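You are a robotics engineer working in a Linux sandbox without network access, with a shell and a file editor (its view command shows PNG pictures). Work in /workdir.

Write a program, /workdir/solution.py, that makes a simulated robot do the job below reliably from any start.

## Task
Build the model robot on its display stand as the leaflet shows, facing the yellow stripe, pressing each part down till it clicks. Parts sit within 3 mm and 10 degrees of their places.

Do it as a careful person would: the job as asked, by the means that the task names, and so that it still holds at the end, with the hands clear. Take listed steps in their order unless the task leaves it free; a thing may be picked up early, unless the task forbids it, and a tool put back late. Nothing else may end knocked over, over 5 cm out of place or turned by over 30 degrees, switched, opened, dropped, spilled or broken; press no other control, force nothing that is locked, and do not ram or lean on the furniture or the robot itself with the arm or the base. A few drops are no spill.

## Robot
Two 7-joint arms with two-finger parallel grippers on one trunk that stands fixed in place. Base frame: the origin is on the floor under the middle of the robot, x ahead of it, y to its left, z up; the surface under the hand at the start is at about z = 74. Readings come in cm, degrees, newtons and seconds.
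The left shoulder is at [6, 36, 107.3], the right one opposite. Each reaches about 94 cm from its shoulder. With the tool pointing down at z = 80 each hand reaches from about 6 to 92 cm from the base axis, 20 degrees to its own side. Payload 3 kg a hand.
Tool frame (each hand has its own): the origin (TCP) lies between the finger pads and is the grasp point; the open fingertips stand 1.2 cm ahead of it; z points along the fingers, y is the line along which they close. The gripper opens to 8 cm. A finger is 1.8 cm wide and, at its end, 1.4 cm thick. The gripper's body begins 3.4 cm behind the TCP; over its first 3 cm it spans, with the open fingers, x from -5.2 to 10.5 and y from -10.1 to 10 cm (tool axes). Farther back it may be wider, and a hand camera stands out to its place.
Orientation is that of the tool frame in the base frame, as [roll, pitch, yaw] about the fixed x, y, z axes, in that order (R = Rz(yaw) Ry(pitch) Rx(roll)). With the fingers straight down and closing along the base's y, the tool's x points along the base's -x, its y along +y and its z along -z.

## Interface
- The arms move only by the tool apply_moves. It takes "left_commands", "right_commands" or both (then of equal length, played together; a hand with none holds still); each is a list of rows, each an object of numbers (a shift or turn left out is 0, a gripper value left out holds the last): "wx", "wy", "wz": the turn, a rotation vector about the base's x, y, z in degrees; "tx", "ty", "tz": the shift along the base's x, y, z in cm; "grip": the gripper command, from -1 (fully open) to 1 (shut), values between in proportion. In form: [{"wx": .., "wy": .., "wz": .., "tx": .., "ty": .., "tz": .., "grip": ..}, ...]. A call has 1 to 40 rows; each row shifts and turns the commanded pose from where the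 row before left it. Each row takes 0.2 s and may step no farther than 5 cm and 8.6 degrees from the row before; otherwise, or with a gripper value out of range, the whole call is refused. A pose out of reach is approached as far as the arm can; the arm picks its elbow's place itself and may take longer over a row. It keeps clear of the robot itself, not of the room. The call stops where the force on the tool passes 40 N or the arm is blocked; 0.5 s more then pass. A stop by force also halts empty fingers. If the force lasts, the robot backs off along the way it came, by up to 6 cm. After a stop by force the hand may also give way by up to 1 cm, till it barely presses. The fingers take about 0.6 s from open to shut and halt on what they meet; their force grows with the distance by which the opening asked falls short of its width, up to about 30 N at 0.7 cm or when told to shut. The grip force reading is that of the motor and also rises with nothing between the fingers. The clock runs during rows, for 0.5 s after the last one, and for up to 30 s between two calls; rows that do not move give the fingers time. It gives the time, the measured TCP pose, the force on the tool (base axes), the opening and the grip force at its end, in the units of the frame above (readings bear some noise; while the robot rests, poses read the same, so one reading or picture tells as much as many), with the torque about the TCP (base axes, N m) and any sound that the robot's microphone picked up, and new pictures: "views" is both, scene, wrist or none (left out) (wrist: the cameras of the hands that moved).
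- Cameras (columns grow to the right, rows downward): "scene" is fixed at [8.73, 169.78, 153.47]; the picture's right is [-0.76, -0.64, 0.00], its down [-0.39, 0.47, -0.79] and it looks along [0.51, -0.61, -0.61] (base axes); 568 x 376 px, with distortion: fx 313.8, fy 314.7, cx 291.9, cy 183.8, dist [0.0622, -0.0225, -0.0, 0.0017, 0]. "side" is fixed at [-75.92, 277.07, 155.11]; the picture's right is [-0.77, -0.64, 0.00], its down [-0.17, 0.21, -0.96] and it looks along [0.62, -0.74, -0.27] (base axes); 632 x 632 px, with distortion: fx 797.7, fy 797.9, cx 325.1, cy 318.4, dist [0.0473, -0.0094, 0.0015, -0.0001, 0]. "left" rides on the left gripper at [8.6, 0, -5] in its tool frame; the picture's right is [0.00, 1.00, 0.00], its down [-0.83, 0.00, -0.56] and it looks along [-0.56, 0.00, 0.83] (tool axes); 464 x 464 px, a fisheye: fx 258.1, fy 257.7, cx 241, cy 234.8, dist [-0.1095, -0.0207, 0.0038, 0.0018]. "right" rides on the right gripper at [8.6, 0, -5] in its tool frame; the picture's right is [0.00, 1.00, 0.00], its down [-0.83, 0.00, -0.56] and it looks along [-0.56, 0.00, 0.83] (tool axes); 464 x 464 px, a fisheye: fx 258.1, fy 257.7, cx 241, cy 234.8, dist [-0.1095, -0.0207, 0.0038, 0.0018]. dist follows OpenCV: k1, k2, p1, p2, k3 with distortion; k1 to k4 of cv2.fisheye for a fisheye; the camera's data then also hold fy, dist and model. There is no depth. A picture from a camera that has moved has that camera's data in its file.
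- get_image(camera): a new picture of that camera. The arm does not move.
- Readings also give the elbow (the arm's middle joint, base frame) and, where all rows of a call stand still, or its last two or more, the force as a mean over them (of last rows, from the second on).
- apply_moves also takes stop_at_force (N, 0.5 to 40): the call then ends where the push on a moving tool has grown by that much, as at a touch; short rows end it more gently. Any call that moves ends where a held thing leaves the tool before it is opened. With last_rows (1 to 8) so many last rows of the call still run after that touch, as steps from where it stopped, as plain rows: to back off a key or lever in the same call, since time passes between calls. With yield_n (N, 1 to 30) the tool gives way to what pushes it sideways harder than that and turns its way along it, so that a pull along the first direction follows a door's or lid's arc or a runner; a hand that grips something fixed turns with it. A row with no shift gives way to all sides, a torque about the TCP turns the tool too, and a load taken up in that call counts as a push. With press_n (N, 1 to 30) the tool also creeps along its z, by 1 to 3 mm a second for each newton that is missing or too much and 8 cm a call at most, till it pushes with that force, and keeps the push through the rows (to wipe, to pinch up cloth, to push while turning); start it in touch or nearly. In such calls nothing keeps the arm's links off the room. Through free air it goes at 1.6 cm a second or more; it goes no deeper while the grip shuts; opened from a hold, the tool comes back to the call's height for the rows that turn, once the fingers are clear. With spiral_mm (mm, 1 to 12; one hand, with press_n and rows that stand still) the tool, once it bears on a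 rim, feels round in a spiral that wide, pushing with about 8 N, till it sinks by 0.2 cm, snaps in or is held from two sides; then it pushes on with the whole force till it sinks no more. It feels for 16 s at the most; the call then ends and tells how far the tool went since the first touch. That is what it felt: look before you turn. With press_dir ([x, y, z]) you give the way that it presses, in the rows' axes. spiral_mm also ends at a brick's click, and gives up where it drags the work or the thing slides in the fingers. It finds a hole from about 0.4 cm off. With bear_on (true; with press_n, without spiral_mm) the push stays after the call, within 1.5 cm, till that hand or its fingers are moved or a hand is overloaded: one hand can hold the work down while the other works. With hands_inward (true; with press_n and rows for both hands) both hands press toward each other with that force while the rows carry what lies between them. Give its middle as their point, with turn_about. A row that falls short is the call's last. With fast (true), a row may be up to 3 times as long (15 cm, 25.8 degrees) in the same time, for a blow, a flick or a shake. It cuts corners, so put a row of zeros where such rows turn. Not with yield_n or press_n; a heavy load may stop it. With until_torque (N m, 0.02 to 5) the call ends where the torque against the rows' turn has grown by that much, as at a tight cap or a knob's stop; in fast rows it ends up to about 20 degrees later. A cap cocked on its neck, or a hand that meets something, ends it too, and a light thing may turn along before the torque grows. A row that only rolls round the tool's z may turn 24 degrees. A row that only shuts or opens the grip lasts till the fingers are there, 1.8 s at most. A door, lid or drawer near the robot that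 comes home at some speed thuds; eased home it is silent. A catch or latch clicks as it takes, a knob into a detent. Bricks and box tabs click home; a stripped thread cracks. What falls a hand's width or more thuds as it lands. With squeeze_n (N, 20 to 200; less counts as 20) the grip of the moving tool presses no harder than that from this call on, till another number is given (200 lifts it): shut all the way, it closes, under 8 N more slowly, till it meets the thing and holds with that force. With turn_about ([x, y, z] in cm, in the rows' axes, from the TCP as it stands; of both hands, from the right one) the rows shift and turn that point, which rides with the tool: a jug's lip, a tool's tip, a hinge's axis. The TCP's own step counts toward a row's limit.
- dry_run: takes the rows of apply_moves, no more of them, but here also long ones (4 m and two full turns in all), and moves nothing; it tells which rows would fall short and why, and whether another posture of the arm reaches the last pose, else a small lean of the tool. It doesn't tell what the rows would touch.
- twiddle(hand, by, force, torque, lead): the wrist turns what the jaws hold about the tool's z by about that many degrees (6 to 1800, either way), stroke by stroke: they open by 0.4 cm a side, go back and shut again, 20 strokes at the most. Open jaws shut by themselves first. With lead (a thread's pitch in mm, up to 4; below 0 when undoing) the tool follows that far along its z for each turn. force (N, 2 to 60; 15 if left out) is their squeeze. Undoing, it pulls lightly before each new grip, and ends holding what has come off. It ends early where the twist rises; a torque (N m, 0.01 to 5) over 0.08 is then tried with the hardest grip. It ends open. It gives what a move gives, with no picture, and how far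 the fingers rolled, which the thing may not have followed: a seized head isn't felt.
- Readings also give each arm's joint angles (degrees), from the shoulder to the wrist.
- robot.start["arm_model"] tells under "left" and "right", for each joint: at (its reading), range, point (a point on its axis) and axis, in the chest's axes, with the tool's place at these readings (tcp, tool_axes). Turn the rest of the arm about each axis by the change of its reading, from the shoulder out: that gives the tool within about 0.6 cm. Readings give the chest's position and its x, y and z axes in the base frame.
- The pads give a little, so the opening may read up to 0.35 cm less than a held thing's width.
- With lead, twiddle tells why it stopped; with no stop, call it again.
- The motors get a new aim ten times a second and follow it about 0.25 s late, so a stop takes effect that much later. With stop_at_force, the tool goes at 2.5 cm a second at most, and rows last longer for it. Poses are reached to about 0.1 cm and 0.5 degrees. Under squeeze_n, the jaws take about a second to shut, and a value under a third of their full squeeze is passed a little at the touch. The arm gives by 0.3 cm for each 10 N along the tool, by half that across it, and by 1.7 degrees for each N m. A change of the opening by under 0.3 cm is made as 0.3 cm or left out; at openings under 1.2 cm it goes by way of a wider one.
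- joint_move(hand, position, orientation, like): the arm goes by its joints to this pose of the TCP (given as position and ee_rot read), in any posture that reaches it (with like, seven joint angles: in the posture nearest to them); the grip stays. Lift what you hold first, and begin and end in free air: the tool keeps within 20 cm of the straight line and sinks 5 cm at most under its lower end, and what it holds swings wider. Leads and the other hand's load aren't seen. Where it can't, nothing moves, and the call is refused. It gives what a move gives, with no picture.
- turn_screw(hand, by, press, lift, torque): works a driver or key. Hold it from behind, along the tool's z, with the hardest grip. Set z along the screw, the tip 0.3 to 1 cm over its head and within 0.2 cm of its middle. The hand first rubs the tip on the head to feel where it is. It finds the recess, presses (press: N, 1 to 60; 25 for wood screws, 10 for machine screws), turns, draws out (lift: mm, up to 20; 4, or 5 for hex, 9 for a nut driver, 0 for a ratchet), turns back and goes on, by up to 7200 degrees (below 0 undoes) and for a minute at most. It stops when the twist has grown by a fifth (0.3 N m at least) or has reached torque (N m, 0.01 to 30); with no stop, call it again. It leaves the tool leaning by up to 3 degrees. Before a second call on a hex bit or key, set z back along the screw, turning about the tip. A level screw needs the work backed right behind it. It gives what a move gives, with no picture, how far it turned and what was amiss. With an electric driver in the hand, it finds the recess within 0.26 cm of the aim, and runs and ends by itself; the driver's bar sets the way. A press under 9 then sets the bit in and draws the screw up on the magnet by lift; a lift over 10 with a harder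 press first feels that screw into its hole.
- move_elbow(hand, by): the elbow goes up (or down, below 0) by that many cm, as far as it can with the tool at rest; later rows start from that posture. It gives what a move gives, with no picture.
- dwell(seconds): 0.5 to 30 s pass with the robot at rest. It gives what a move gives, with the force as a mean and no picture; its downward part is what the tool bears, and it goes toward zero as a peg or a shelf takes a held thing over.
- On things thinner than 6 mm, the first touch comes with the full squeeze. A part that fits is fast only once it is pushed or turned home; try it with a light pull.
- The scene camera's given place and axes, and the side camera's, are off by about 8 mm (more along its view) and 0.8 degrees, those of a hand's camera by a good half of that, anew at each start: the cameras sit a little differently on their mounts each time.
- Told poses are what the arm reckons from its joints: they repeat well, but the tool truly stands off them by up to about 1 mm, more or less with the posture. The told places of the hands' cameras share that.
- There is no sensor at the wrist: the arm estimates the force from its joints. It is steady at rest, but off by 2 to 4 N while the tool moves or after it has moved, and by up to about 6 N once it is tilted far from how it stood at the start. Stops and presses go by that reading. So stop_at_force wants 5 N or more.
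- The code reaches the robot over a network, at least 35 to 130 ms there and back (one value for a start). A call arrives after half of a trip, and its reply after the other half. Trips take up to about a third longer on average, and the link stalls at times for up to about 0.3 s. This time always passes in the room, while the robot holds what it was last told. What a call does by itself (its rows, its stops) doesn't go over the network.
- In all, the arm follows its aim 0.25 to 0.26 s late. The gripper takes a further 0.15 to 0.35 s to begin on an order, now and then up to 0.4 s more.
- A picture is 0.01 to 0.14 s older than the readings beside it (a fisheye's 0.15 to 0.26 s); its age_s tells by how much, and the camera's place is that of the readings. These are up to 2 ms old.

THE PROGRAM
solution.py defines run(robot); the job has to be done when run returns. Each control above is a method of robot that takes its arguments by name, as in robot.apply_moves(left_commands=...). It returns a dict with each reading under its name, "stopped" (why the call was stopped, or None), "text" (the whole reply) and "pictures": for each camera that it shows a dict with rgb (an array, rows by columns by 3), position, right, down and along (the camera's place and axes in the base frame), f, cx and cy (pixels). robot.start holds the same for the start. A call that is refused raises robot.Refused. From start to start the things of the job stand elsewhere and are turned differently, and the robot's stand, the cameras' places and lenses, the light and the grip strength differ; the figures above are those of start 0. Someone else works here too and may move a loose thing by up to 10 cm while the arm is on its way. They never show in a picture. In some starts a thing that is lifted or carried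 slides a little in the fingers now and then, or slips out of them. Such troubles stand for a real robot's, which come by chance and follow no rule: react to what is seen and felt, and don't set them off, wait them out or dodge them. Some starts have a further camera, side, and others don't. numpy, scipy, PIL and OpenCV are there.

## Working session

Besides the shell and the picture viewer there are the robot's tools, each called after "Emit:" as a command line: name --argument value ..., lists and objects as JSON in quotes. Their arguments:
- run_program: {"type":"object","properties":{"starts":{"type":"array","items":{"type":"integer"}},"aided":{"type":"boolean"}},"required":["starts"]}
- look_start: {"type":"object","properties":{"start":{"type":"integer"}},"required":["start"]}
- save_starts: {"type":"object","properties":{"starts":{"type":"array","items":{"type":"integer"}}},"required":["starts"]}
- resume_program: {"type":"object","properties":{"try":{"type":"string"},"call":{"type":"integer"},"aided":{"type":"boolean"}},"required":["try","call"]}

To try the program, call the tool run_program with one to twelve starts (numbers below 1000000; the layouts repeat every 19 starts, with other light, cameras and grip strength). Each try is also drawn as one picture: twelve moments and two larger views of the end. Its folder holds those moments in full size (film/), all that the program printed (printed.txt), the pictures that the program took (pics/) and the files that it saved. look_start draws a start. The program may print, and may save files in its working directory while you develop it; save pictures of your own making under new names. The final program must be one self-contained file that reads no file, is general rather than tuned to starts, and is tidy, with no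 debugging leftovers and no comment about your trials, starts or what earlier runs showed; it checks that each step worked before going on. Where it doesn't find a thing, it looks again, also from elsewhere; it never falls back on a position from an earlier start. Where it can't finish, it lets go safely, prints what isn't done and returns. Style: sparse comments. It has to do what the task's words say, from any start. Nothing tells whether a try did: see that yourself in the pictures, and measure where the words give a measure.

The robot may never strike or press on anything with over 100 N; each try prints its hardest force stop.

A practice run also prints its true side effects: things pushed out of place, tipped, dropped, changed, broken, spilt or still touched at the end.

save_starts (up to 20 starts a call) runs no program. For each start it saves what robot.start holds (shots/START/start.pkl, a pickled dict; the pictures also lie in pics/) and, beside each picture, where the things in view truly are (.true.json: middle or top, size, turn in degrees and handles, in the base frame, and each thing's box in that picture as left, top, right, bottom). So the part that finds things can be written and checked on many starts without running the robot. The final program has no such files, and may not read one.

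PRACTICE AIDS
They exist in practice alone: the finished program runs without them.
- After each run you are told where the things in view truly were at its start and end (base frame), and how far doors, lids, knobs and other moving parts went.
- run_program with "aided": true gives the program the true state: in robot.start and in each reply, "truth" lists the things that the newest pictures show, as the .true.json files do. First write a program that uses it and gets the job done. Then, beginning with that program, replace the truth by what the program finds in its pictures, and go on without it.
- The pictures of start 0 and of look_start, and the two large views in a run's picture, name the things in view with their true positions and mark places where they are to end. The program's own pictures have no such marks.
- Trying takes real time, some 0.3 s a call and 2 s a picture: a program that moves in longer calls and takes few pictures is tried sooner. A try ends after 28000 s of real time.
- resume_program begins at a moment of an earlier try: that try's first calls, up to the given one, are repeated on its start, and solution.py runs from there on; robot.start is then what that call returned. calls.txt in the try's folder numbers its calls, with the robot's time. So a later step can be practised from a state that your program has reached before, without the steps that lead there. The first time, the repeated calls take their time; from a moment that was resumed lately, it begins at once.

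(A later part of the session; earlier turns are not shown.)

```bash
cd /workdir && wc -l src/*.py && cat src/i_job.py
```

```text
   128 src/a_geo.py
   185 src/b_shapes.py
   397 src/c_vision.py
   473 src/d_arm.py
   153 src/e_desk.py
   389 src/f_plan.py
    84 src/g_bearings.py
    62 src/h_push.py
   495 src/i_job.py
  2366 total
from h_push import *


# ---------------------------------------------------------------- building

class Builder:
    def __init__(self, rig):
        self.rig, self.shunned, self.surveys = rig, [], 0
        self.doubts, self.pops = {}, 0  # how much each joint is suspected of being loose; how many came apart
        self.desk, self.parks, views = get_bearings(rig)
        self.sort_out(views, 0)

    def planner(self, name):
        return Planner(self.rig, self.desk, name, self.parks, self.shunned)

    @contextmanager
    def trying(self, hand, tool):
        """Makes later plans shun a tool pose at which a step fails."""
        try:
            yield
        except Trouble as trouble:
            if self.rig.dropped is None and not isinstance(trouble, Moved):
                self.shunned.append((hand, tool))
            raise

    # moving about

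    def move(self, hand, goal):
        self.rig.travel(hand, goal, self.desk.obstacles())

    def park(self, hand):
        """Takes a hand out of the way. An arm that is too twisted for that is first unwound in free air."""
        rig, goal = self.rig, self.parks[hand]
        if apart(rig.tool(hand), goal)[0] > 2:
            try:
                self.move(hand, goal)
            except NoWay:
                aloft = goal[:3, 3] + lattice((0, -8), -SIDE[hand] * np.array([0, 20, 40]), [6])
                rig.take(hand, placed(rig.tool(hand), aloft), norm(aloft - goal[:3, 3]), self.desk.obstacles())
                rig.unwind(hand)
                self.move(hand, goal)
            rig.unwind(hand)

    def back_off(self, hand):
        self.rig.line(hand, backed(self.rig.tool(hand), BACK + .5), stop_at_force=15)

    def let_go(self, hand):
        self.rig.load[hand] = None
        self.rig.grip(hand, self.rig.width(hand) + SLACK + .1)
        self.back_off(hand)

    # looking for things

    def sort_out(self, views, margin):
        desk = self.desk
        names = [name for name in SEATS if name not in desk.built]
        desk.search(views, names, desk.mat[:2, 3] - (16.5, 49 + margin), desk.mat[:2, 3] + (14.6 + margin, 49 + margin),
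                    count=6 + margin, on_stand=margin > 0, lowest=.3)

    def survey(self, views):
        """Adds pictures of the whole desk to the given ones, and looks anew for all loose parts."""
        self.surveys += 1
        for hand in HANDS:
            self.park(OTHER[hand])
            self.rig.grip(hand, 8)
            views += overlook(self.rig, hand, self.desk.mat[:3, 3], self.desk.obstacles(), self.surveys)
        self.sort_out(views, 7)

    def look_round(self, target, distance=17):
        """Two pictures of a place from different sides, taken by an empty hand."""
        rig, views = self.rig, []
        hand = min(HANDS, key=lambda hand: (bool(rig.load[hand]), SIDE[hand] * (self.desk.mat[1, 3] / 2 - target[1])))
        if not rig.load[OTHER[hand]]:
            self.park(OTHER[hand])
        if rig.posture(hand)[1] > 40:
            self.park(hand)
        rig.grip(hand, 8)
        for _ in range(2):
            poses, sight, cost = rig.stances(hand, target, distance, (25, 40), self.desk.obstacles())
            for view in views:
                cost += np.maximum(55 - angle(target - view.eye, sight), 0) / 8
            rig.take(hand, poses, cost, self.desk.obstacles())
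            views.append(rig.look(hand))
        return views

    def locate(self, name):
        """Finds a loose part and measures its pose from close by. Gives the pictures."""
        desk, views, target = self.desk, [], None
        for attempt in range(10):
            if attempt == 6:
                desk.misses = []
            if name not in desk.parts or len(desk.misses) % 3 == 2:
                self.survey(list(views))
            if name not in desk.parts and views:
                desk.search(views, [name], target[:2] - 12, target[:2] + 12, on_stand=True, lowest=.3)
            if name in desk.parts:
                T = desk.parts[name]
                target = apply(T, SHAPES[name].middle)
                try:
                    views = self.look_round(target, 17 + 2 * (attempt % 3))
                except NoWay:
                    desk.misses.append(desk.parts.pop(name))
                    continue
                desk.review(views, target, name)
                desk.search(views, [name], target[:2] - 3, target[:2] + 3, .2, 12, True, .38 if attempt else .6)
                if name in desk.parts:
                    return views
                desk.misses += [T] if attempt else []
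                desk.search(views, [name], target[:2] - 12, target[:2] + 12, on_stand=True, lowest=.55)
        raise Lost(f'the {name} is nowhere to be seen')

    def find_stand(self):
        desk = self.desk
        for distance in (30, 36, 42):
            views = self.look_round(desk.stand[:3, 3], distance)
            stand = spot_stand(views, desk.stand[:2, 3] - 12, desk.stand[:2, 3] + 12, model(desk.built))
            if stand is not None:
                stand = placed(turn(Z, heading(stand)), [*stand[:2, 3], MAT_TOP + 1.4])
                desk.stand = fit(views, model(desk.built), stand, slack=ON_MAT)
                return
        raise Lost('the model no longer stands on the mat')

    def follow_stand(self, view, hand):
        """Refits the stand's pose by the model in a picture."""
        desk, shape = self.desk, model(self.desk.built)
        bodies = [(SHAPES[self.rig.load[hand].name], self.rig.part(hand))] if self.rig.load[hand] else []
        for reaches in ((5, 3, 2, 1.5), (20, 14, 10, 7, 5, 3, 2, 1.5)):
            stand = fit([view], shape, desk.stand, reaches, bodies, ON_MAT)
            if likeness([view], shape, stand, bodies).quality > .45:
                desk.stand = stand
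                return
        raise Moved('the stand is not where it was')

    def inspect(self, hand, views):
        """Refits the held part's pose in the hand; it may have slid or turned between the pads."""
        rig, load = self.rig, self.rig.load[hand]
        shape, tool, bodies = SHAPES[load.name], rig.tool(hand), [(model(self.desk.built), self.desk.stand)]
        prior, fits = tool @ load.pose, []
        for degrees, sink in ((0, 0), (0, .5), (14, 0), (-14, 0), (0, 1.1), (30, .3), (-30, .3)):
            T = shift(-sink * Z) @ tool @ turn(Y, degrees) @ load.pose
            T = fit(views, shape, T, (9, 6, 4, 3, 2, 1.5), bodies, (.15, .2, .3, 4, 12, 4), tool)
            quality = likeness(views, shape, T, bodies).quality
            fits.append((quality - .04 * bool(fits) - min(apart(T, prior)[1] / 100, .25), quality, T))
            if fits[0][1] > .7 and alike(load.name, fits[0][2], prior, .25, 4):
                break
        _, quality, T = max(fits, key=lambda f: f[0])
        if quality < .3:
            raise Unsure(f'the {load.name} does not sit in the {hand} hand as expected')
        near = alike(load.name, T, prior, .25, 4)
        unmoved = fit(views, shape, T if near else prior, (2, 1.5), bodies, (.04, .2, .04, 1, 3, 1), tool, prior)
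        if near or likeness(views, shape, unmoved, bodies).quality > max(quality - .1, .5):
            T = unmoved
        rig.load[hand] = load._replace(pose=inv(tool) @ T)

    # handling a part

    def seize(self, hand, name, T, grasp, width):
        """From just behind the grasp, takes hold of the part at T."""
        rig, tool = self.rig, T @ grasp
        rig.line(hand, backed(tool, BACK - .5))
        if rig.line(hand, tool, .5, stop_at_force=10):
            rig.settle(hand, tool)
            pose, opening = inv(rig.tool(hand)) @ T, rig.grip(hand, 0)
            square = squared(name, pose, opening)
            if max(min(width, square.width) - .7, EMPTY) < opening < width + .4:
                rig.load[hand] = Load(name, inv(square.pose), opening)
                return
            rig.grip(hand, width + SLACK)
        self.shunned.append((hand, tool))
        rig.line(hand, backed(tool))
        raise Trouble(f'the {hand} hand did not get hold of the {name}')

    def fetch(self, name):
        rig, desk, shape = self.rig, self.desk, SHAPES[name]
        views = self.locate(name)
        T, planner = desk.parts[name], self.planner(name)
        pick = planner.from_rest(T)[1] or planner.askew(T)
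        desk.misses.append(T)
        if not pick:
            raise Trouble(f'no grasp reaches the {name}')
        hand, grasp = pick.hand, inv(T) @ pick.tool
        self.park(OTHER[hand])
        rig.grip(hand, pick.width + SLACK)
        with self.trying(hand, pick.tool):
            self.move(hand, backed(pick.tool))
        view, bodies = rig.look(hand), desk.bodies(T[:3, 3], name)
        T = fit(views + [view], shape, T, (3, 2, 1.5), bodies, (.3, .3, .1, 3, 3, 5))
        if likeness([view], shape, T, bodies).quality < .3:
            raise Trouble(f'the {name} is no longer where it was')
        self.seize(hand, name, T, grasp, pick.width)
        del desk.parts[name]
        desk.misses = []
        rig.line(hand, raised(rig.tool(hand), 3), 1., stop_at_force=15)
        self.inspect(hand, [rig.look(hand)])

    def lay(self, hand, plan):
        rig, name = self.rig, self.rig.load[hand].name
        lying = plan.tool @ rig.load[hand].pose
        self.move(hand, raised(plan.tool, 3))
        self.inspect(hand, [rig.look(hand)])
        tool = rig.tool(hand)
        lowest = min(apply(rig.part(hand), SHAPES[name].corners)[:, 2].min() - .03,
                     bottom(gripper(tool, rig.width(hand), SLACK)) - .15)
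        rig.line(hand, raised(tool, MAT_TOP - lowest), .4, stop_at_force=8)
        self.let_go(hand)
        self.desk.parts[name] = lying

    def put_down(self, hand):
        """Sets a part down by touch where there is room, however it sits in the hand."""
        rig, name = self.rig, self.rig.load[hand].name
        planner, tool = self.planner(name), rig.tool(hand)
        level = placed(tool if angle(tool[:3, 2], -Z) < 48 else DOWN, 2.5 * Z)
        tools = np.array([shift(spot) @ turn(Z, yaw) @ level for spot in planner.free_spots(hand) for yaw in range(0, 360, 30)])
        cost = planner.strain(hand, tools, np.full(len(tools), rig.width(hand)), 3) + norm(tools[:, :3, 3] - tool[:3, 3]) / 20
        rig.take(hand, raised(tools, 2 * SHAPES[name].radius - 1), cost, self.desk.obstacles())
        tool = rig.tool(hand)
        rig.line(hand, raised(tool, MAT_TOP + .2 - bottom(gripper(tool, rig.width(hand), SLACK))), .25, stop_at_force=6)
        self.desk.guess(name, rig.part(hand))
        self.let_go(hand)

    def hand_over(self, giver, plan):
        rig, taker, name = self.rig, OTHER[giver], self.rig.load[giver].name
        grasp, width = plan.next_grasp.pose, plan.next_grasp.width
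        planned = rig.load[giver].pose
        self.move(giver, plan.tool)
        self.inspect(giver, [rig.look(giver)])
        if not alike(name, planned, rig.load[giver].pose, .3, 6):
            return
        rig.grip(taker, width + SLACK)
        self.move(taker, backed(rig.part(giver) @ grasp))
        self.inspect(giver, [rig.look(giver), rig.look(taker)])
        if not alike(name, planned, rig.load[giver].pose, .4, 8):
            return
        self.seize(taker, name, rig.part(giver), grasp, width)
        self.let_go(giver)
        self.inspect(taker, [rig.look(taker), rig.look(giver)])

    # fitting a part

    def seat(self, hand, plan):
        rig, desk, name = self.rig, self.desk, self.rig.load[hand].name
        planned = rig.load[hand].pose
        turned = inv(desk.seat(name)) @ plan.tool @ planned

        def above(height, aside=0):
            return desk.seat(name) @ shift(aside + height * Z) @ turned @ inv(rig.load[hand].pose)

        def clearance(height, aside, cap):
            tools = above(height, aside).reshape(-1, 4, 4)
            return gaps(joined(boxes(SHAPES[name].bounds, tools @ planned), gripper(tools, rig.width(hand))), desk.things(), cap)

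        hover = next((height for height in np.arange(4.5, 12, 1.5) if clearance(height, 0, 2.)[0] > 1.5), 4.5)
        heights = np.linspace(PEG + .8, hover, 8)[:, None]
        wide = max(lattice((0, -.4, .4), (0, -.4, .4), [0]), key=lambda by: clearance(heights, by, .6).min() - .2 * norm(by))
        self.move(hand, above(hover, wide))
        brace = self.ready_brace(hand, name, plan.tool)
        for height, aside in ((PEG + .8, wide), (PEG + .35, 0)):
            view = rig.look(hand)
            self.inspect(hand, [view])
            self.follow_stand(view, hand)
            gap = self.off_seat(hand)[2]
            if not alike(name, planned, rig.load[hand].pose, .4, 8):
                rig.line(hand, raised(rig.tool(hand), max(hover - gap, .5)))
                return
            if apart(rig.tool(hand), above(gap, aside))[0] > .15:
                rig.line(hand, above(gap, aside))
            if not rig.line(hand, above(height, aside), .5, stop_at_force=10):
                raise Trouble(f'the {name} meets something on its way down')
        idle, heard = rig.force(hand), rig.heard
        self.find_peg(hand, above, idle)
        try:
            if rig.heard == heard and (brace or lever(name) < UNBRACED):
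                self.press_home(hand, idle, brace)
        finally:
            if rig.heard != heard or name not in SNUG or rig.load[hand] and self.off_seat(hand)[2] < SUNK:
                desk.built += (name,)
                self.doubts = {**dict.fromkeys(self.doubts, .4), name: .3 if rig.snapped(heard) else 1}
                self.let_go(hand)
        if name not in desk.built:
            raise Trouble(f'the {name} does not go down on its peg')

    def off_seat(self, hand):
        return apply(inv(self.desk.seat(self.rig.load[hand].name)), self.rig.part(hand)[:3, 3])

    def find_peg(self, hand, above, idle):
        """Feels about over the peg with light touches till the held part sinks onto it."""
        rig, (name, pose, width) = self.rig, self.rig.load[hand]
        firm, touches, top = 50 / max(lever(name), 4.5), np.zeros((0, 3)), PEG
        for _ in range(20):
            rig.settle(hand, above(top + .22, next_probe(touches)), pose[:3, 3], .045)
            push = Push(rig, hand, {hand: idle})
            push.bear(TOUCH, PEG + .5, .35 * firm)
            if .07 < top - self.off_seat(hand)[2] < .44:
                push.bear(.8 * firm, PEG + .5, .35 * firm)
            touches = np.vstack([touches, self.off_seat(hand)])
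            height = touches[-1, 2]
            if -.25 < height < top - (.16 if name in SNUG else .33) and rig.heard == push.heard:
                return
            push.ease()
            if rig.snapped(push.heard):
                return
            if height < 0 or rig.heard != push.heard:
                break
            if len(touches) == 3 and touches[:, 2].min() > PEG + .25:
                # The part hangs lower than it seemed, so it is also farther along the camera's line of sight.
                sight = unit(rig.part(hand)[:3, 3] - (rig.tool(hand) @ rig.mount[hand])[:3, 3])
                error = (touches[:, 2].min() - PEG) * np.r_[.7 * sight[:2], -1]
                rig.load[hand] = Load(name, inv(rig.tool(hand)) @ shift(error) @ rig.part(hand), width)
                touches += error @ self.desk.stand[:3, :3]
            top = np.clip(np.median(touches[:, 2]), PEG, PEG + .25)
        raise Trouble(f'the {name} does not find its peg')

    def at_brace(self, brace, gap=.5):
        return raised(self.desk.stand @ brace.pose, -gap * brace.sense)

    def ready_brace(self, hand, name, tool):
        """Where a push from this pose needs a brace, brings the other hand's shut fingers before one."""
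        if name not in BRACES:
            return None
        rig, helper, planner = self.rig, OTHER[hand], self.planner(name)
        cost = planner.bracing(hand, tool[None], np.array([rig.width(hand)]))[0]
        rig.grip(helper, 0)
        for i in np.argsort(cost)[:min(np.isfinite(cost).sum(), 5)]:
            brace = planner.braces[helper].pick(i)
            try:
                self.move(helper, backed(self.at_brace(brace)))
            except NoWay:
                self.shunned.append((helper, self.at_brace(brace)))
                continue
            rig.look(helper)
            return brace
        return None

    def press_home(self, hand, idle, brace):
        """From a light touch, pushes harder till something clicks."""
        rig, helper, idle = self.rig, OTHER[hand], {hand: idle}
        if brace:
            rig.line(helper, backed(self.at_brace(brace), BACK - .5))
            if not rig.line(helper, self.at_brace(brace), .4, stop_at_force=7):
                self.shunned.append((helper, self.at_brace(brace)))
                raise Trouble(f'the {helper} hand meets something on its way to the brace')
            rig.line(helper, self.at_brace(brace, .2))
            idle[helper] = rig.force(helper)
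        push = Push(rig, hand, idle)
        try:
            push.bear(FULL, .8, brace=brace)
        finally:
            push.ease()
        if brace:
            rig.line(helper, self.at_brace(brace))
            self.back_off(helper)

    def poke(self, name):
        """Presses with shut fingers on the model's top over a part's socket."""
        rig, desk, planner = self.rig, self.desk, self.planner(name)
        spots = pokes(name, desk.built)
        cost = [planner.pressing(hand, desk.stand @ spots, np.full(len(spots), -SLACK), 4.5) for hand in HANDS]
        cost = cost + np.sqrt(angle(spots[:, :3, 2], -Z)) / 2
        side, i = np.unravel_index(cost.argmin(), cost.shape)
        hand, tool = HANDS[side], desk.stand @ spots[i]
        if cost[side, i] == np.inf:
            return
        self.park(OTHER[hand])
        rig.grip(hand, 0)
        with self.trying(hand, tool):
            self.move(hand, backed(tool))
            brace = self.ready_brace(hand, name, tool)
            if not brace and lever(name) > UNBRACED:
                raise NoWay(f'the model cannot be braced for the {name}')
            self.follow_stand(rig.look(hand), hand)
            rig.line(hand, backed(desk.stand @ spots[i], BACK - .5))
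            rig.line(hand, desk.stand @ spots[i], .3, stop_at_force=7)
            idle = np.minimum(rig.force(hand), 4)
            Push(rig, hand, {hand: idle}).bear(TOUCH, 1.5, 2.5)
            self.press_home(hand, idle, brace)
        self.back_off(hand)

    def sits(self, name):
        """Whether the part that was put on last is seen on its seat."""
        desk, shape, rest = self.desk, SHAPES[name], model(self.desk.built[:-1])
        views = self.look_round(apply(desk.seat(name), shape.middle), 19)
        desk.stand = fit(views, rest, desk.stand, (10, 7, 5, 3, 2), [(shape, desk.seat(name))], ON_MAT)
        T = fit(views, shape, raised(desk.seat(name), .15), (5, 3, 2, 1.5), [(rest, desk.stand)], (.1, .1, .2, 3, 3, 3))
        return likeness(views, shape, T, [(rest, desk.stand)]).quality > .35

    def secure(self, name):
        """If the clicks heard do not add up, looks for the part and presses on the joints that may be loose."""
        rig, desk, doubts = self.rig, self.desk, self.doubts
        if rig.clicks() < len(desk.built) and not self.sits(name):
            desk.built = desk.built[:-1]
            del doubts[name]
            desk.guess(name, desk.seat(name))
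            raise Trouble(f'the {name} has come off again')
        for _ in range(12):
            if rig.heard.count('pop') > self.pops:
                self.pops = rig.heard.count('pop')
                for joint, doubt in (('green arm', .2), ('red arm', .2), (name, .7), ('waist', 2)):
                    if joint in desk.built:
                        doubts[joint] = max(doubts.get(joint, 0), doubt)
            if rig.clicks() >= len(desk.built):
                doubts.clear()
            if max(doubts.values(), default=0) < .15:
                return
            joint = max(doubts, key=doubts.get)
            doubts[joint] *= .8
            self.poke(joint)
            doubts[joint] *= .4

    # the whole job

    def advance(self, name):
        """Takes the next step that brings a part toward its seat."""
        hand = next((hand for hand in HANDS if self.rig.load[hand]), None)
        if hand is None:
            return self.fetch(name)
        self.park(OTHER[hand])
        plan = self.planner(name).from_hand(hand)
        if not plan.step:
            return self.put_down(hand)
        with self.trying(hand, plan.tool):
            {'seat': self.seat, 'pass': self.hand_over, 'lay': self.lay}[plan.step](hand, plan)

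    def recover(self, name, trouble, stuck):
        """Gets the hands clear after a step that failed, and finds out what has changed."""
        rig, desk = self.rig, self.desk
        if rig.dropped is not None and name not in desk.built and not any(rig.load.values()):
            desk.guess(name, rig.dropped)
        rig.dropped = None
        for hand in sorted(HANDS, key=lambda hand: bool(rig.load[hand])):
            body = Boxes(*(a[None] for a in rig.standing(hand)))
            if gaps(body, joined(desk.things(), rig.standing(OTHER[hand])))[0] < 1.5 or isinstance(trouble, Moved):
                if rig.load[hand]:
                    rig.line(hand, raised(rig.tool(hand), 3.5), stop_at_force=15)
                else:
                    self.back_off(hand)
        for hand in sorted(HANDS, key=lambda hand: bool(rig.load[hand])) if stuck else ():
            with suppress(NoWay):
                self.park(hand)
        if isinstance(trouble, Moved):
            self.find_stand()
        for hand in HANDS:
            if isinstance(trouble, Unsure) and rig.load[hand]:
                self.park(OTHER[hand])
                self.put_down(hand)

    def add(self, name):
        """Gets one part from where it lies to its seat, and makes sure that it holds."""
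        self.shunned, trouble, blocked = [], None, 0
        for _ in range(40):
            try:
                blocked = blocked + 1 if isinstance(trouble, NoWay) else 0
                if trouble:
                    self.recover(name, trouble, blocked > 5)
                trouble = None
                if name not in self.desk.built:
                    self.advance(name)
                if name in self.desk.built:
                    return self.secure(name)
            except Lost:
                raise
            except (Trouble, ValueError) as error:
                trouble = error
        raise Lost(f'the {name} could not be fitted ({trouble})')

    def withdraw(self):
        """Sets down whatever is still held and takes both hands clear."""
        for hand in 2 * sorted(HANDS, key=lambda hand: bool(self.rig.load[hand])):
            try:
                if self.rig.load[hand]:
                    self.put_down(hand)
                self.park(hand)
            except Trouble as trouble:
                print(f'While withdrawing: {trouble}.')


def run(robot):
    rig, builder = Rig(robot), None
    for _ in range(3):
        try:
            builder = builder or Builder(rig)
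        except Trouble as trouble:
            print(f'Looking again: {trouble}.')
    if builder is None:
        print('Nothing is built: the stand and the mat could not be made out.')
        return
    try:
        for name in SEATS:
            builder.add(name)
    except Lost as trouble:
        print(f'Cannot go on: {trouble}.')
    builder.withdraw()
    missing = [name for name in SEATS if name not in builder.desk.built]
    print('Not fitted: ' + ', '.join(missing) + '.' if missing else 'All parts are on the model.')
    if rig.clicks() < len(builder.desk.built):
        print(f'Not heard to click home: {len(builder.desk.built) - rig.clicks()} of the joints.')
```

```bash
cd /workdir && cat src/h_push.py && cat dev_log.py | head -150 && cat d73.py && cat mk.py && cat tr.sh
```

```text
from g_bearings import *


# ---------------------------------------------------------------- pushing

PEG, SUNK = .78, .45  # how far over its seat a part rests on top of the peg, and when it is surely on the peg
SNUG = ('head', 'backpack')  # these sink only a little under a light push
TOUCH, FULL = 4.5, 32  # the newtons of a touch and of a full push


def next_probe(touches):
    """Where the peg most likely is, after touches that missed it. Near misses go a little deeper than others."""
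    spots = lattice(*[np.arange(-16, 17) * .02] * 2, [0.])
    odds = (1 + (norm(spots) / .2) ** 2) ** -3
    if len(touches):
        off = np.abs(spots[:, None, :2] - touches[:, :2]).max(2)
        levels = touches[:, 2] - np.interp(off, (.04, .17), (0, .09))
        misfit = (levels - np.median(levels, 1, keepdims=True)) / .05
        odds *= (np.interp(off, (.03, .08), (.1, 1)) / (1 + misfit ** 2) ** 1.5).prod(1)
    return spots[ndimage.gaussian_filter(odds.reshape(33, 33), 1.5).argmax()]


class Push:
    """A push with one hand that grows in small steps and is taken off again the same way.

    idle holds the force readings of the unloaded hands.
    """

    def __init__(self, rig, hand, idle):
        self.rig, self.hand, self.idle = rig, hand, idle
        self.top, self.heard = rig.tool(hand)[2, 3], rig.heard
        self.sent = {who: np.zeros(3) for who in idle}

    def give(self, hand):
        """How far a hand yields to one upright newton."""
        return .015 * (1 + self.rig.tool(hand)[2, 2] ** 2)

    def bear(self, newtons, depth, rung=4., brace=None):
        """Steps down till the force or the depth is reached or something is heard.

        The other hand keeps up at its brace with its share of the force.
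        """
        rig, hand, helper = self.rig, self.hand, OTHER[self.hand]
        for _ in range(36):
            force = {who: rig.force(who) - idle for who, idle in self.idle.items()}
            sunk = self.top - rig.tool(hand)[2, 3]
            if force[hand][2] > newtons or sunk > depth or rig.heard != self.heard or norm(self.sent.get(helper, X)) > 2:
                return
            shifts = {who: .01 * (f - np.clip(f, -2.5, 2.5)) * (1, 1, 0) for who, f in force.items()}
            more = rung
            if brace:
                behind = self.give(helper) * (brace.share * force[hand][2] + brace.sense * force[helper][2])
                more *= behind < .06
                shifts[helper][2] = brace.sense * (np.clip(behind, -.1, .12) + more * brace.share * self.give(helper))
            shifts[hand][2] = -more * self.give(hand)
            self.sent = {who: self.sent[who] + by for who, by in shifts.items()}
            rig.nudge(shifts)
            if rig.state['stopped']:
                return

    def ease(self):
        self.rig.nudge({who: -by for who, by in self.sent.items()}, 3)
import pickle,time,traceback
NAME={'green trimmed leg':'green leg','red trimmed leg':'red leg','green trimmed arm':'green arm','red trimmed arm':'red arm','green shoulder guard':'green guard','red shoulder guard':'red guard','robot waist':'waist','robot chest':'chest','robot backpack':'backpack','robot head':'head','yellow beacon':'beacon','robot shield':'shield','robot mallet':'mallet','display stand':'stand'}
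np.set_printoptions(precision=2,suppress=True,linewidth=200)
class Dev: limit=3600; troubles=0; log=open('trace.txt','w'); calls=0; looks=[]; truth={}; rig=None; builder=None; states={}; likes=[]
def note(*a): print(f'[{Dev.calls}]',*a,file=Dev.log,flush=True)
def six(D): x=untwist(D); return np.r_[x[:3],np.degrees(x[3:])]
def wrap(cls,name,after=None,before=None):
    f=getattr(cls,name) if not isinstance(cls,dict) else cls[name]
    def g(*a,**k):
        b=before(*a,**k) if before else None
        r=f(*a,**k)
        if after: after(r,b,*a,**k)
        return r
    if isinstance(cls,dict): cls[name]=g
    else: setattr(cls,name,g)
def _call(r,b,rig,control,**k):
    Dev.rig=rig; s=rig.state
    for t in s.get('truth') or (): Dev.truth[NAME.get(t['name'],t['name'])]=t
    if control=='move_elbow': note('   elbow',k['hand'],round(b[0]),'->',round(rig.posture(k['hand'])[1]),'tool',np.round(apart(b[1],rig.told(k['hand'])),2),f"{s['t']-b[2]:.0f}s")
    if s['t']>Dev.limit or Dev.troubles>14: raise SystemError('dev limit')
    if s['stopped']: note('   STOP',s['stopped'].split(';')[0][11:90],[rig.force(h).round() for h in HANDS if h+'_commands' in k])
    for line in s['text'].splitlines():
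        if line.startswith('heard'): note('   ',line)
wrap(Rig,'call',_call,lambda rig,control,**k:control=='move_elbow' and (rig.posture(k['hand'])[1],rig.told(k['hand']),rig.state['t']))
def _look(view,b,rig,hand):
    d=Dev.builder and getattr(Dev.builder,'desk',None)
    view.number=len(Dev.looks)
    ok,png=cv2.imencode('.png',rig.state['pictures'][hand]['rgb'])
    Dev.looks.append(dict(call=Dev.calls,hand=hand,png=png,pic={k:v for k,v in rig.state['pictures'][hand].items() if k!='rgb'},pose=view.pose,tools={h:rig.tool(h) for h in HANDS},told={h:rig.told(h) for h in HANDS},
        joints={h:rig.joints(h) for h in HANDS},widths={h:rig.width(h) for h in HANDS},load={h:rig.load[h] and tuple(rig.load[h]) for h in HANDS},truth=rig.state.get('truth'),
        stand=d and d.stand,built=d and d.built,parts=d and dict(d.parts),mat=rig.mat,raw=rig.base[hand]@view.told@rig.fix[hand]))
wrap(Rig,'look',_look)
def _nudge(r,b,rig,shifts,count=1):
    P=Dev.push
    if count==1: Dev.rungs.append(' '.join(f"{rig.tool(h)[2,3]-Dev.tops[h]:.2f}|"+','.join(f'{c:.0f}' for c in rig.force(h)-P.idle[h]) for h in P.idle))
wrap(Rig,'nudge',_nudge)
def _b0(P,*a,**k):
    Dev.push=P; Dev.rungs=[]; Dev.tops={h:P.rig.tool(h)[2,3] for h in HANDS}
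def _bear(r,b,P,n,*a,**k):
    rig,h=P.rig,P.hand; d=Dev.builder.desk; L=rig.load[h]
    at=(inv(d.seat(L.name))@rig.part(h))[:3,3] if L else (inv(d.stand)@rig.tool(h))[:3,3]
    note('   bear',round(n),'at',at,'F',(rig.force(h)-P.idle[h]).round(),', '.join(rig.heard[len(P.heard):]),'n',len(Dev.rungs))
    if n>20: note('      rungs',' ; '.join(Dev.rungs))
wrap(Push,'bear',_bear,_b0)
wrap(Builder,'ready_brace',lambda r,b,B,hand,name,tool:r and note('  brace',r.sense,r.pose[:3,3],r.pose[:3,2].round(1),round(float(r.cost),1),'look',len(Dev.looks)-1,'off',round(B.rig.posture(OTHER[hand])[1])))
wrap(Builder,'recover',None,lambda B,name,t,stuck:not isinstance(t,Trouble) and note(' ERROR',''.join(traceback.format_exception(t))[-700:]))
wrap(globals(),'likeness',lambda r,b,*a,**k:Dev.likes.append(round(float(r.quality),2)))
def _ins0(B,hand,views): Dev.likes=[]; return B.rig.load[hand].pose
def _ins(r,b,B,hand,views):
    L=B.rig.load[hand]; D=L.pose@inv(b); c=b[:3,3]
    note('   inspect',hand,[v.number for v in views],'socket',apply(D,c)-c,'rot',six(D)[3:].round(1),Dev.likes)
    for v in views: Dev.looks[v.number]['held']=(L.name,B.rig.part(hand))
wrap(Builder,'inspect',_ins,_ins0)
def _fs0(B,*a): Dev.likes=[]; return B.desk.stand
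def _fs(r,b,B,view,hand):
    note('   stand',six(inv(b)@B.desk.stand)[[0,1,5]],Dev.likes,'pin',apply(view.pose@inv(Dev.looks[view.number]['raw']),B.rig.tool(hand)[:3,3])-B.rig.tool(hand)[:3,3]); Dev.looks[view.number]['stand']=B.desk.stand
wrap(Builder,'follow_stand',_fs,_fs0)
wrap(Builder,'sits',lambda r,b,B,name:note('  sits',r,Dev.likes[-1:]))
def _travel(r,b,rig,hand,goal,obstacles):
    q,off=rig.posture(hand); gap=gaps(links(rig.chain[hand],rig.joints(hand)[None]),obstacles)[0]
    if gap<.5: note('   ARM NEAR',hand,round(gap,1),'off',round(off),rig.joints(hand).round(),q.round())
wrap(Rig,'travel',_travel)
def _search(r,b,d,views,names,low,high,*a,**k):
    off={n:round(float(norm(apply(d.parts[n],SHAPES[n].middle)-Dev.truth[n]['centre'])),1) for n in names if n in d.parts and n in Dev.truth}
    note('  search',[v.number for v in views],names[0] if len(names)==1 else len(names),'missing',[n for n in names if n not in d.parts],'best',max(Dev.likes,default=0),'off',{n:o for n,o in off.items() if o>.3 or len(names)==1},f'{time.process_time()-b:.0f}s')
def _s0(*a,**k): Dev.likes=[]; return time.process_time()
wrap(Desk,'search',_search,_s0)
wrap(Planner,'from_hand',lambda p,b,P,hand:note('  plan',hand,p.step,round(float(p.cost),1),p.step and f'tilt {angle(p.tool[:3,2],-Z):.0f}',f'{time.process_time()-b:.0f}s'),_s0)
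wrap(Builder,'seize',lambda r,b,B,hand,name,T,grasp,width:note('  seized',hand,'close','xyz'[np.abs(grasp[:3,1]).argmax()],grasp[:3,3],grasp[:3,2].round(1),'w',round(float(width),2),B.rig.width(hand),'like',b),lambda *a:Dev.likes[-1:])
def _snap(B,*a):
    r=B.rig
    Dev.states[Dev.calls]=pickle.dumps(dict(desk={**vars(B.desk),'fixtures':tuple(B.desk.fixtures),'leaflet':None},builder={k:v for k,v in vars(B).items() if k not in('rig','desk')},chain={h:vars(r.chain[h]) for h in HANDS},
        load={h:r.load[h] and tuple(r.load[h]) for h in HANDS},rig={k:v for k,v in vars(r).items() if k not in('robot','state','chain','load')},state={k:v for k,v in r.state.items() if k not in('pictures','truth')}))
for m in('fetch','seat','hand_over','lay','poke','put_down'): wrap(Builder,m,None,_snap)
def resumed(robot,blob):
    S=pickle.loads(blob); new=lambda c,d:(o:=c.__new__(c),vars(o).update(d))[0]
    rig=new(Rig,S['rig']); rig.robot=robot; rig.state={**S['state'],**robot.start}; rig.chain={h:new(Chain,S['chain'][h]) for h in HANDS}; rig.load={h:L and Load(*L) for h,L in S['load'].items()}
    B=new(Builder,S['builder']); B.rig=rig; B.desk=new(Desk,S['desk']); B.desk.fixtures=Boxes(*B.desk.fixtures); B.desk.misses=[]; B.doubts=getattr(B,'doubts',{}); B.pops=getattr(B,'pops',0); B.desk.leaflet=Boxes(*(a[8:9] for a in B.desk.fixtures)); rig.heard=tuple(re.findall('snap|pop',str(rig.heard))); return B
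class Counted:
    def __init__(s,robot): s.robot=robot
    def __getattr__(s,k):
        f=getattr(s.robot,k)
        if k in('start','Refused'): return f
        def g(*a,**kw): Dev.calls+=1; return f(*a,**kw)
        return g
def _add(B,name): Dev.builder=B; note(name.upper(),'t',round(B.rig.state['t']),'cpu',round(time.process_time()))
wrap(Builder,'add',None,_add)
wrap(Builder,'sort_out',None,lambda B,*a:setattr(Dev,'builder',B))
for m in('survey','find_stand','lay','hand_over','put_down','poke'): wrap(Builder,m,None,lambda *a,m=m:note(' ',m))
wrap(Rig,'find_way',lambda r,b,rig,hand,goal,o:r is None and note('   no way',hand,goal[:3,3],f'{time.process_time()-b:.0f}s'),lambda *a:time.process_time())
_init=Trouble.__init__
def _trouble(self,*a):
    _init(self,*a)
    if not isinstance(self,NoWay): note(' TROUBLE',*a,Dev.likes[-3:]); Dev.troubles+=1+4*('find its peg' in a[0])
Trouble.__init__=_trouble
_run=run
def run(robot):
    Dev.t0=time.time()
    try:
        if 'RESUME' in globals():
            Dev.calls=RESUME[0]; Dev.limit+=max(robot.start['t']-1500,0); B=Dev.builder=resumed(Counted(robot),RESUME[1])
            for name in [n for n in SEATS if n not in B.desk.built][:RESUME[2]]: B.add(name)
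            if 'experiment' in globals(): experiment(B)
            B.withdraw()
        else: _run(Counted(robot))
    except Exception as e: print('FAILED',repr(e)); isinstance(e,SystemError) or note(traceback.format_exc()[-900:])
    B=Dev.builder
    print('built',B and len(B.desk.built),'calls',Dev.calls,'pictures',len(Dev.looks),'cpu',round(time.process_time()),'min',round((time.time()-Dev.t0)/60),'MB',__import__('resource').getrusage(0).ru_maxrss//1024)
    pickle.dump(Dev.states,open('states.pkl','wb'))
    pickle.dump(dict(looks=Dev.looks,fixtures=B and tuple(B.desk.fixtures)),open('log.pkl','wb'))
from dv import *
# in-hand estimate against the truth at the last look before seating
for r in sorted(glob.glob('runs/'+sys.argv[1]+'*')):
    try: L=pickle.load(open(r+'/log.pkl','rb'))['looks']
    except Exception: continue
    for i,l in enumerate(L):
        if not l.get('held') or not l['truth']: continue
        n,T=l['held']; tr={NAME.get(t['name'],t['name']):t for t in l['truth']}
        off=apply(inv(l['stand']@shift(SEATS[n])),T[:3,3])
        if n in tr and norm(off[:2])<1 and off[2]<2.5:
            e=apply(T,SHAPES[n].middle)-tr[n]['centre']
            yield_=(r[5:],i,n,e,round(float(angle(T[:3,2],Z))),tr[n].get('tilt'))
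            globals().setdefault('A',[]).append(yield_)
for n in SEATS:
    E=np.array([a[3] for a in A if a[2]==n]); m=np.median(E,0); print(n,len(E),m,np.median(np.abs(E-m),0)*1.5)
    for a in A:
        if a[2]==n and norm(a[3]-m)>float(sys.argv[2]): print('    ',a[0],a[1],a[3]-m,a[4],a[5])
# mk.py            : dev build;   mk.py RUN CALL [parts] : dev build that resumes (prints the call to resume at)
import sys,glob,pickle,os
files=sorted(glob.glob('src/[a-z]_*.py'))+['dev_log.py']
if len(sys.argv)>1:
    S=pickle.load(open(glob.glob(f'runs/{sys.argv[1]}*')[0]+'/states.pkl','rb')); call=max(c for c in S if c<=int(sys.argv[2]))
    open('/tmp/resume.py','w').write(f'RESUME=({call},{S[call]!r},{sys.argv[3] if len(sys.argv)>3 else 13})\n'); files.append('/tmp/resume.py'); print('resume at',call)
files+=sys.argv[4:]
os.system('python3 build.py '+' '.join(files))
#!/bin/bash
# tr.sh RUN [from-regex] : compact trace (quiet lines dropped)
f=$(ls -d runs/$1* | head -1)/trace.txt
sed -n "/${2:-.}/,\$p" $f | grep -v '^  File\|^    [a-z~^{}]\|^     \|Traceback\|^<run' | python3 -c "
import sys,re
for l in sys.stdin:
    l=re.sub(r'\s+',' ',l).replace('[ ','[').replace(' ]',']'); l=re.sub(r'(?<![0-9])0\.','.',l); l=l.replace('stopped in row','row').replace('; the commanded pose is now the measured one','')
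    if '$3'=='' :
        m=re.search(r'inspect .* socket \[(.*?)\] rot \[(.*?)\] \[(.*?)\]',l)
        f=lambda s:[float(x+'0') if x.strip('-')=='.' else float(x) for x in s.replace(',',' ').split()]
        if m and max(map(abs,f(m[1])))<.12 and max(map(abs,f(m[2])))<2.5 and len(f(m[3]))==1: continue
        m=re.search(r'stand \[(.*?)\] \[(.*?)\] pin \[(.*?)\]',l)
        if m and max(map(abs,f(m[1])[:2]))<.1 and min(f(m[2]))>.7 and max(map(abs,f(m[3])))<.15: continue
        if re.search(r'heard: snap \$|hand_over|it sank',l): continue
    print(l[:150])
"
```

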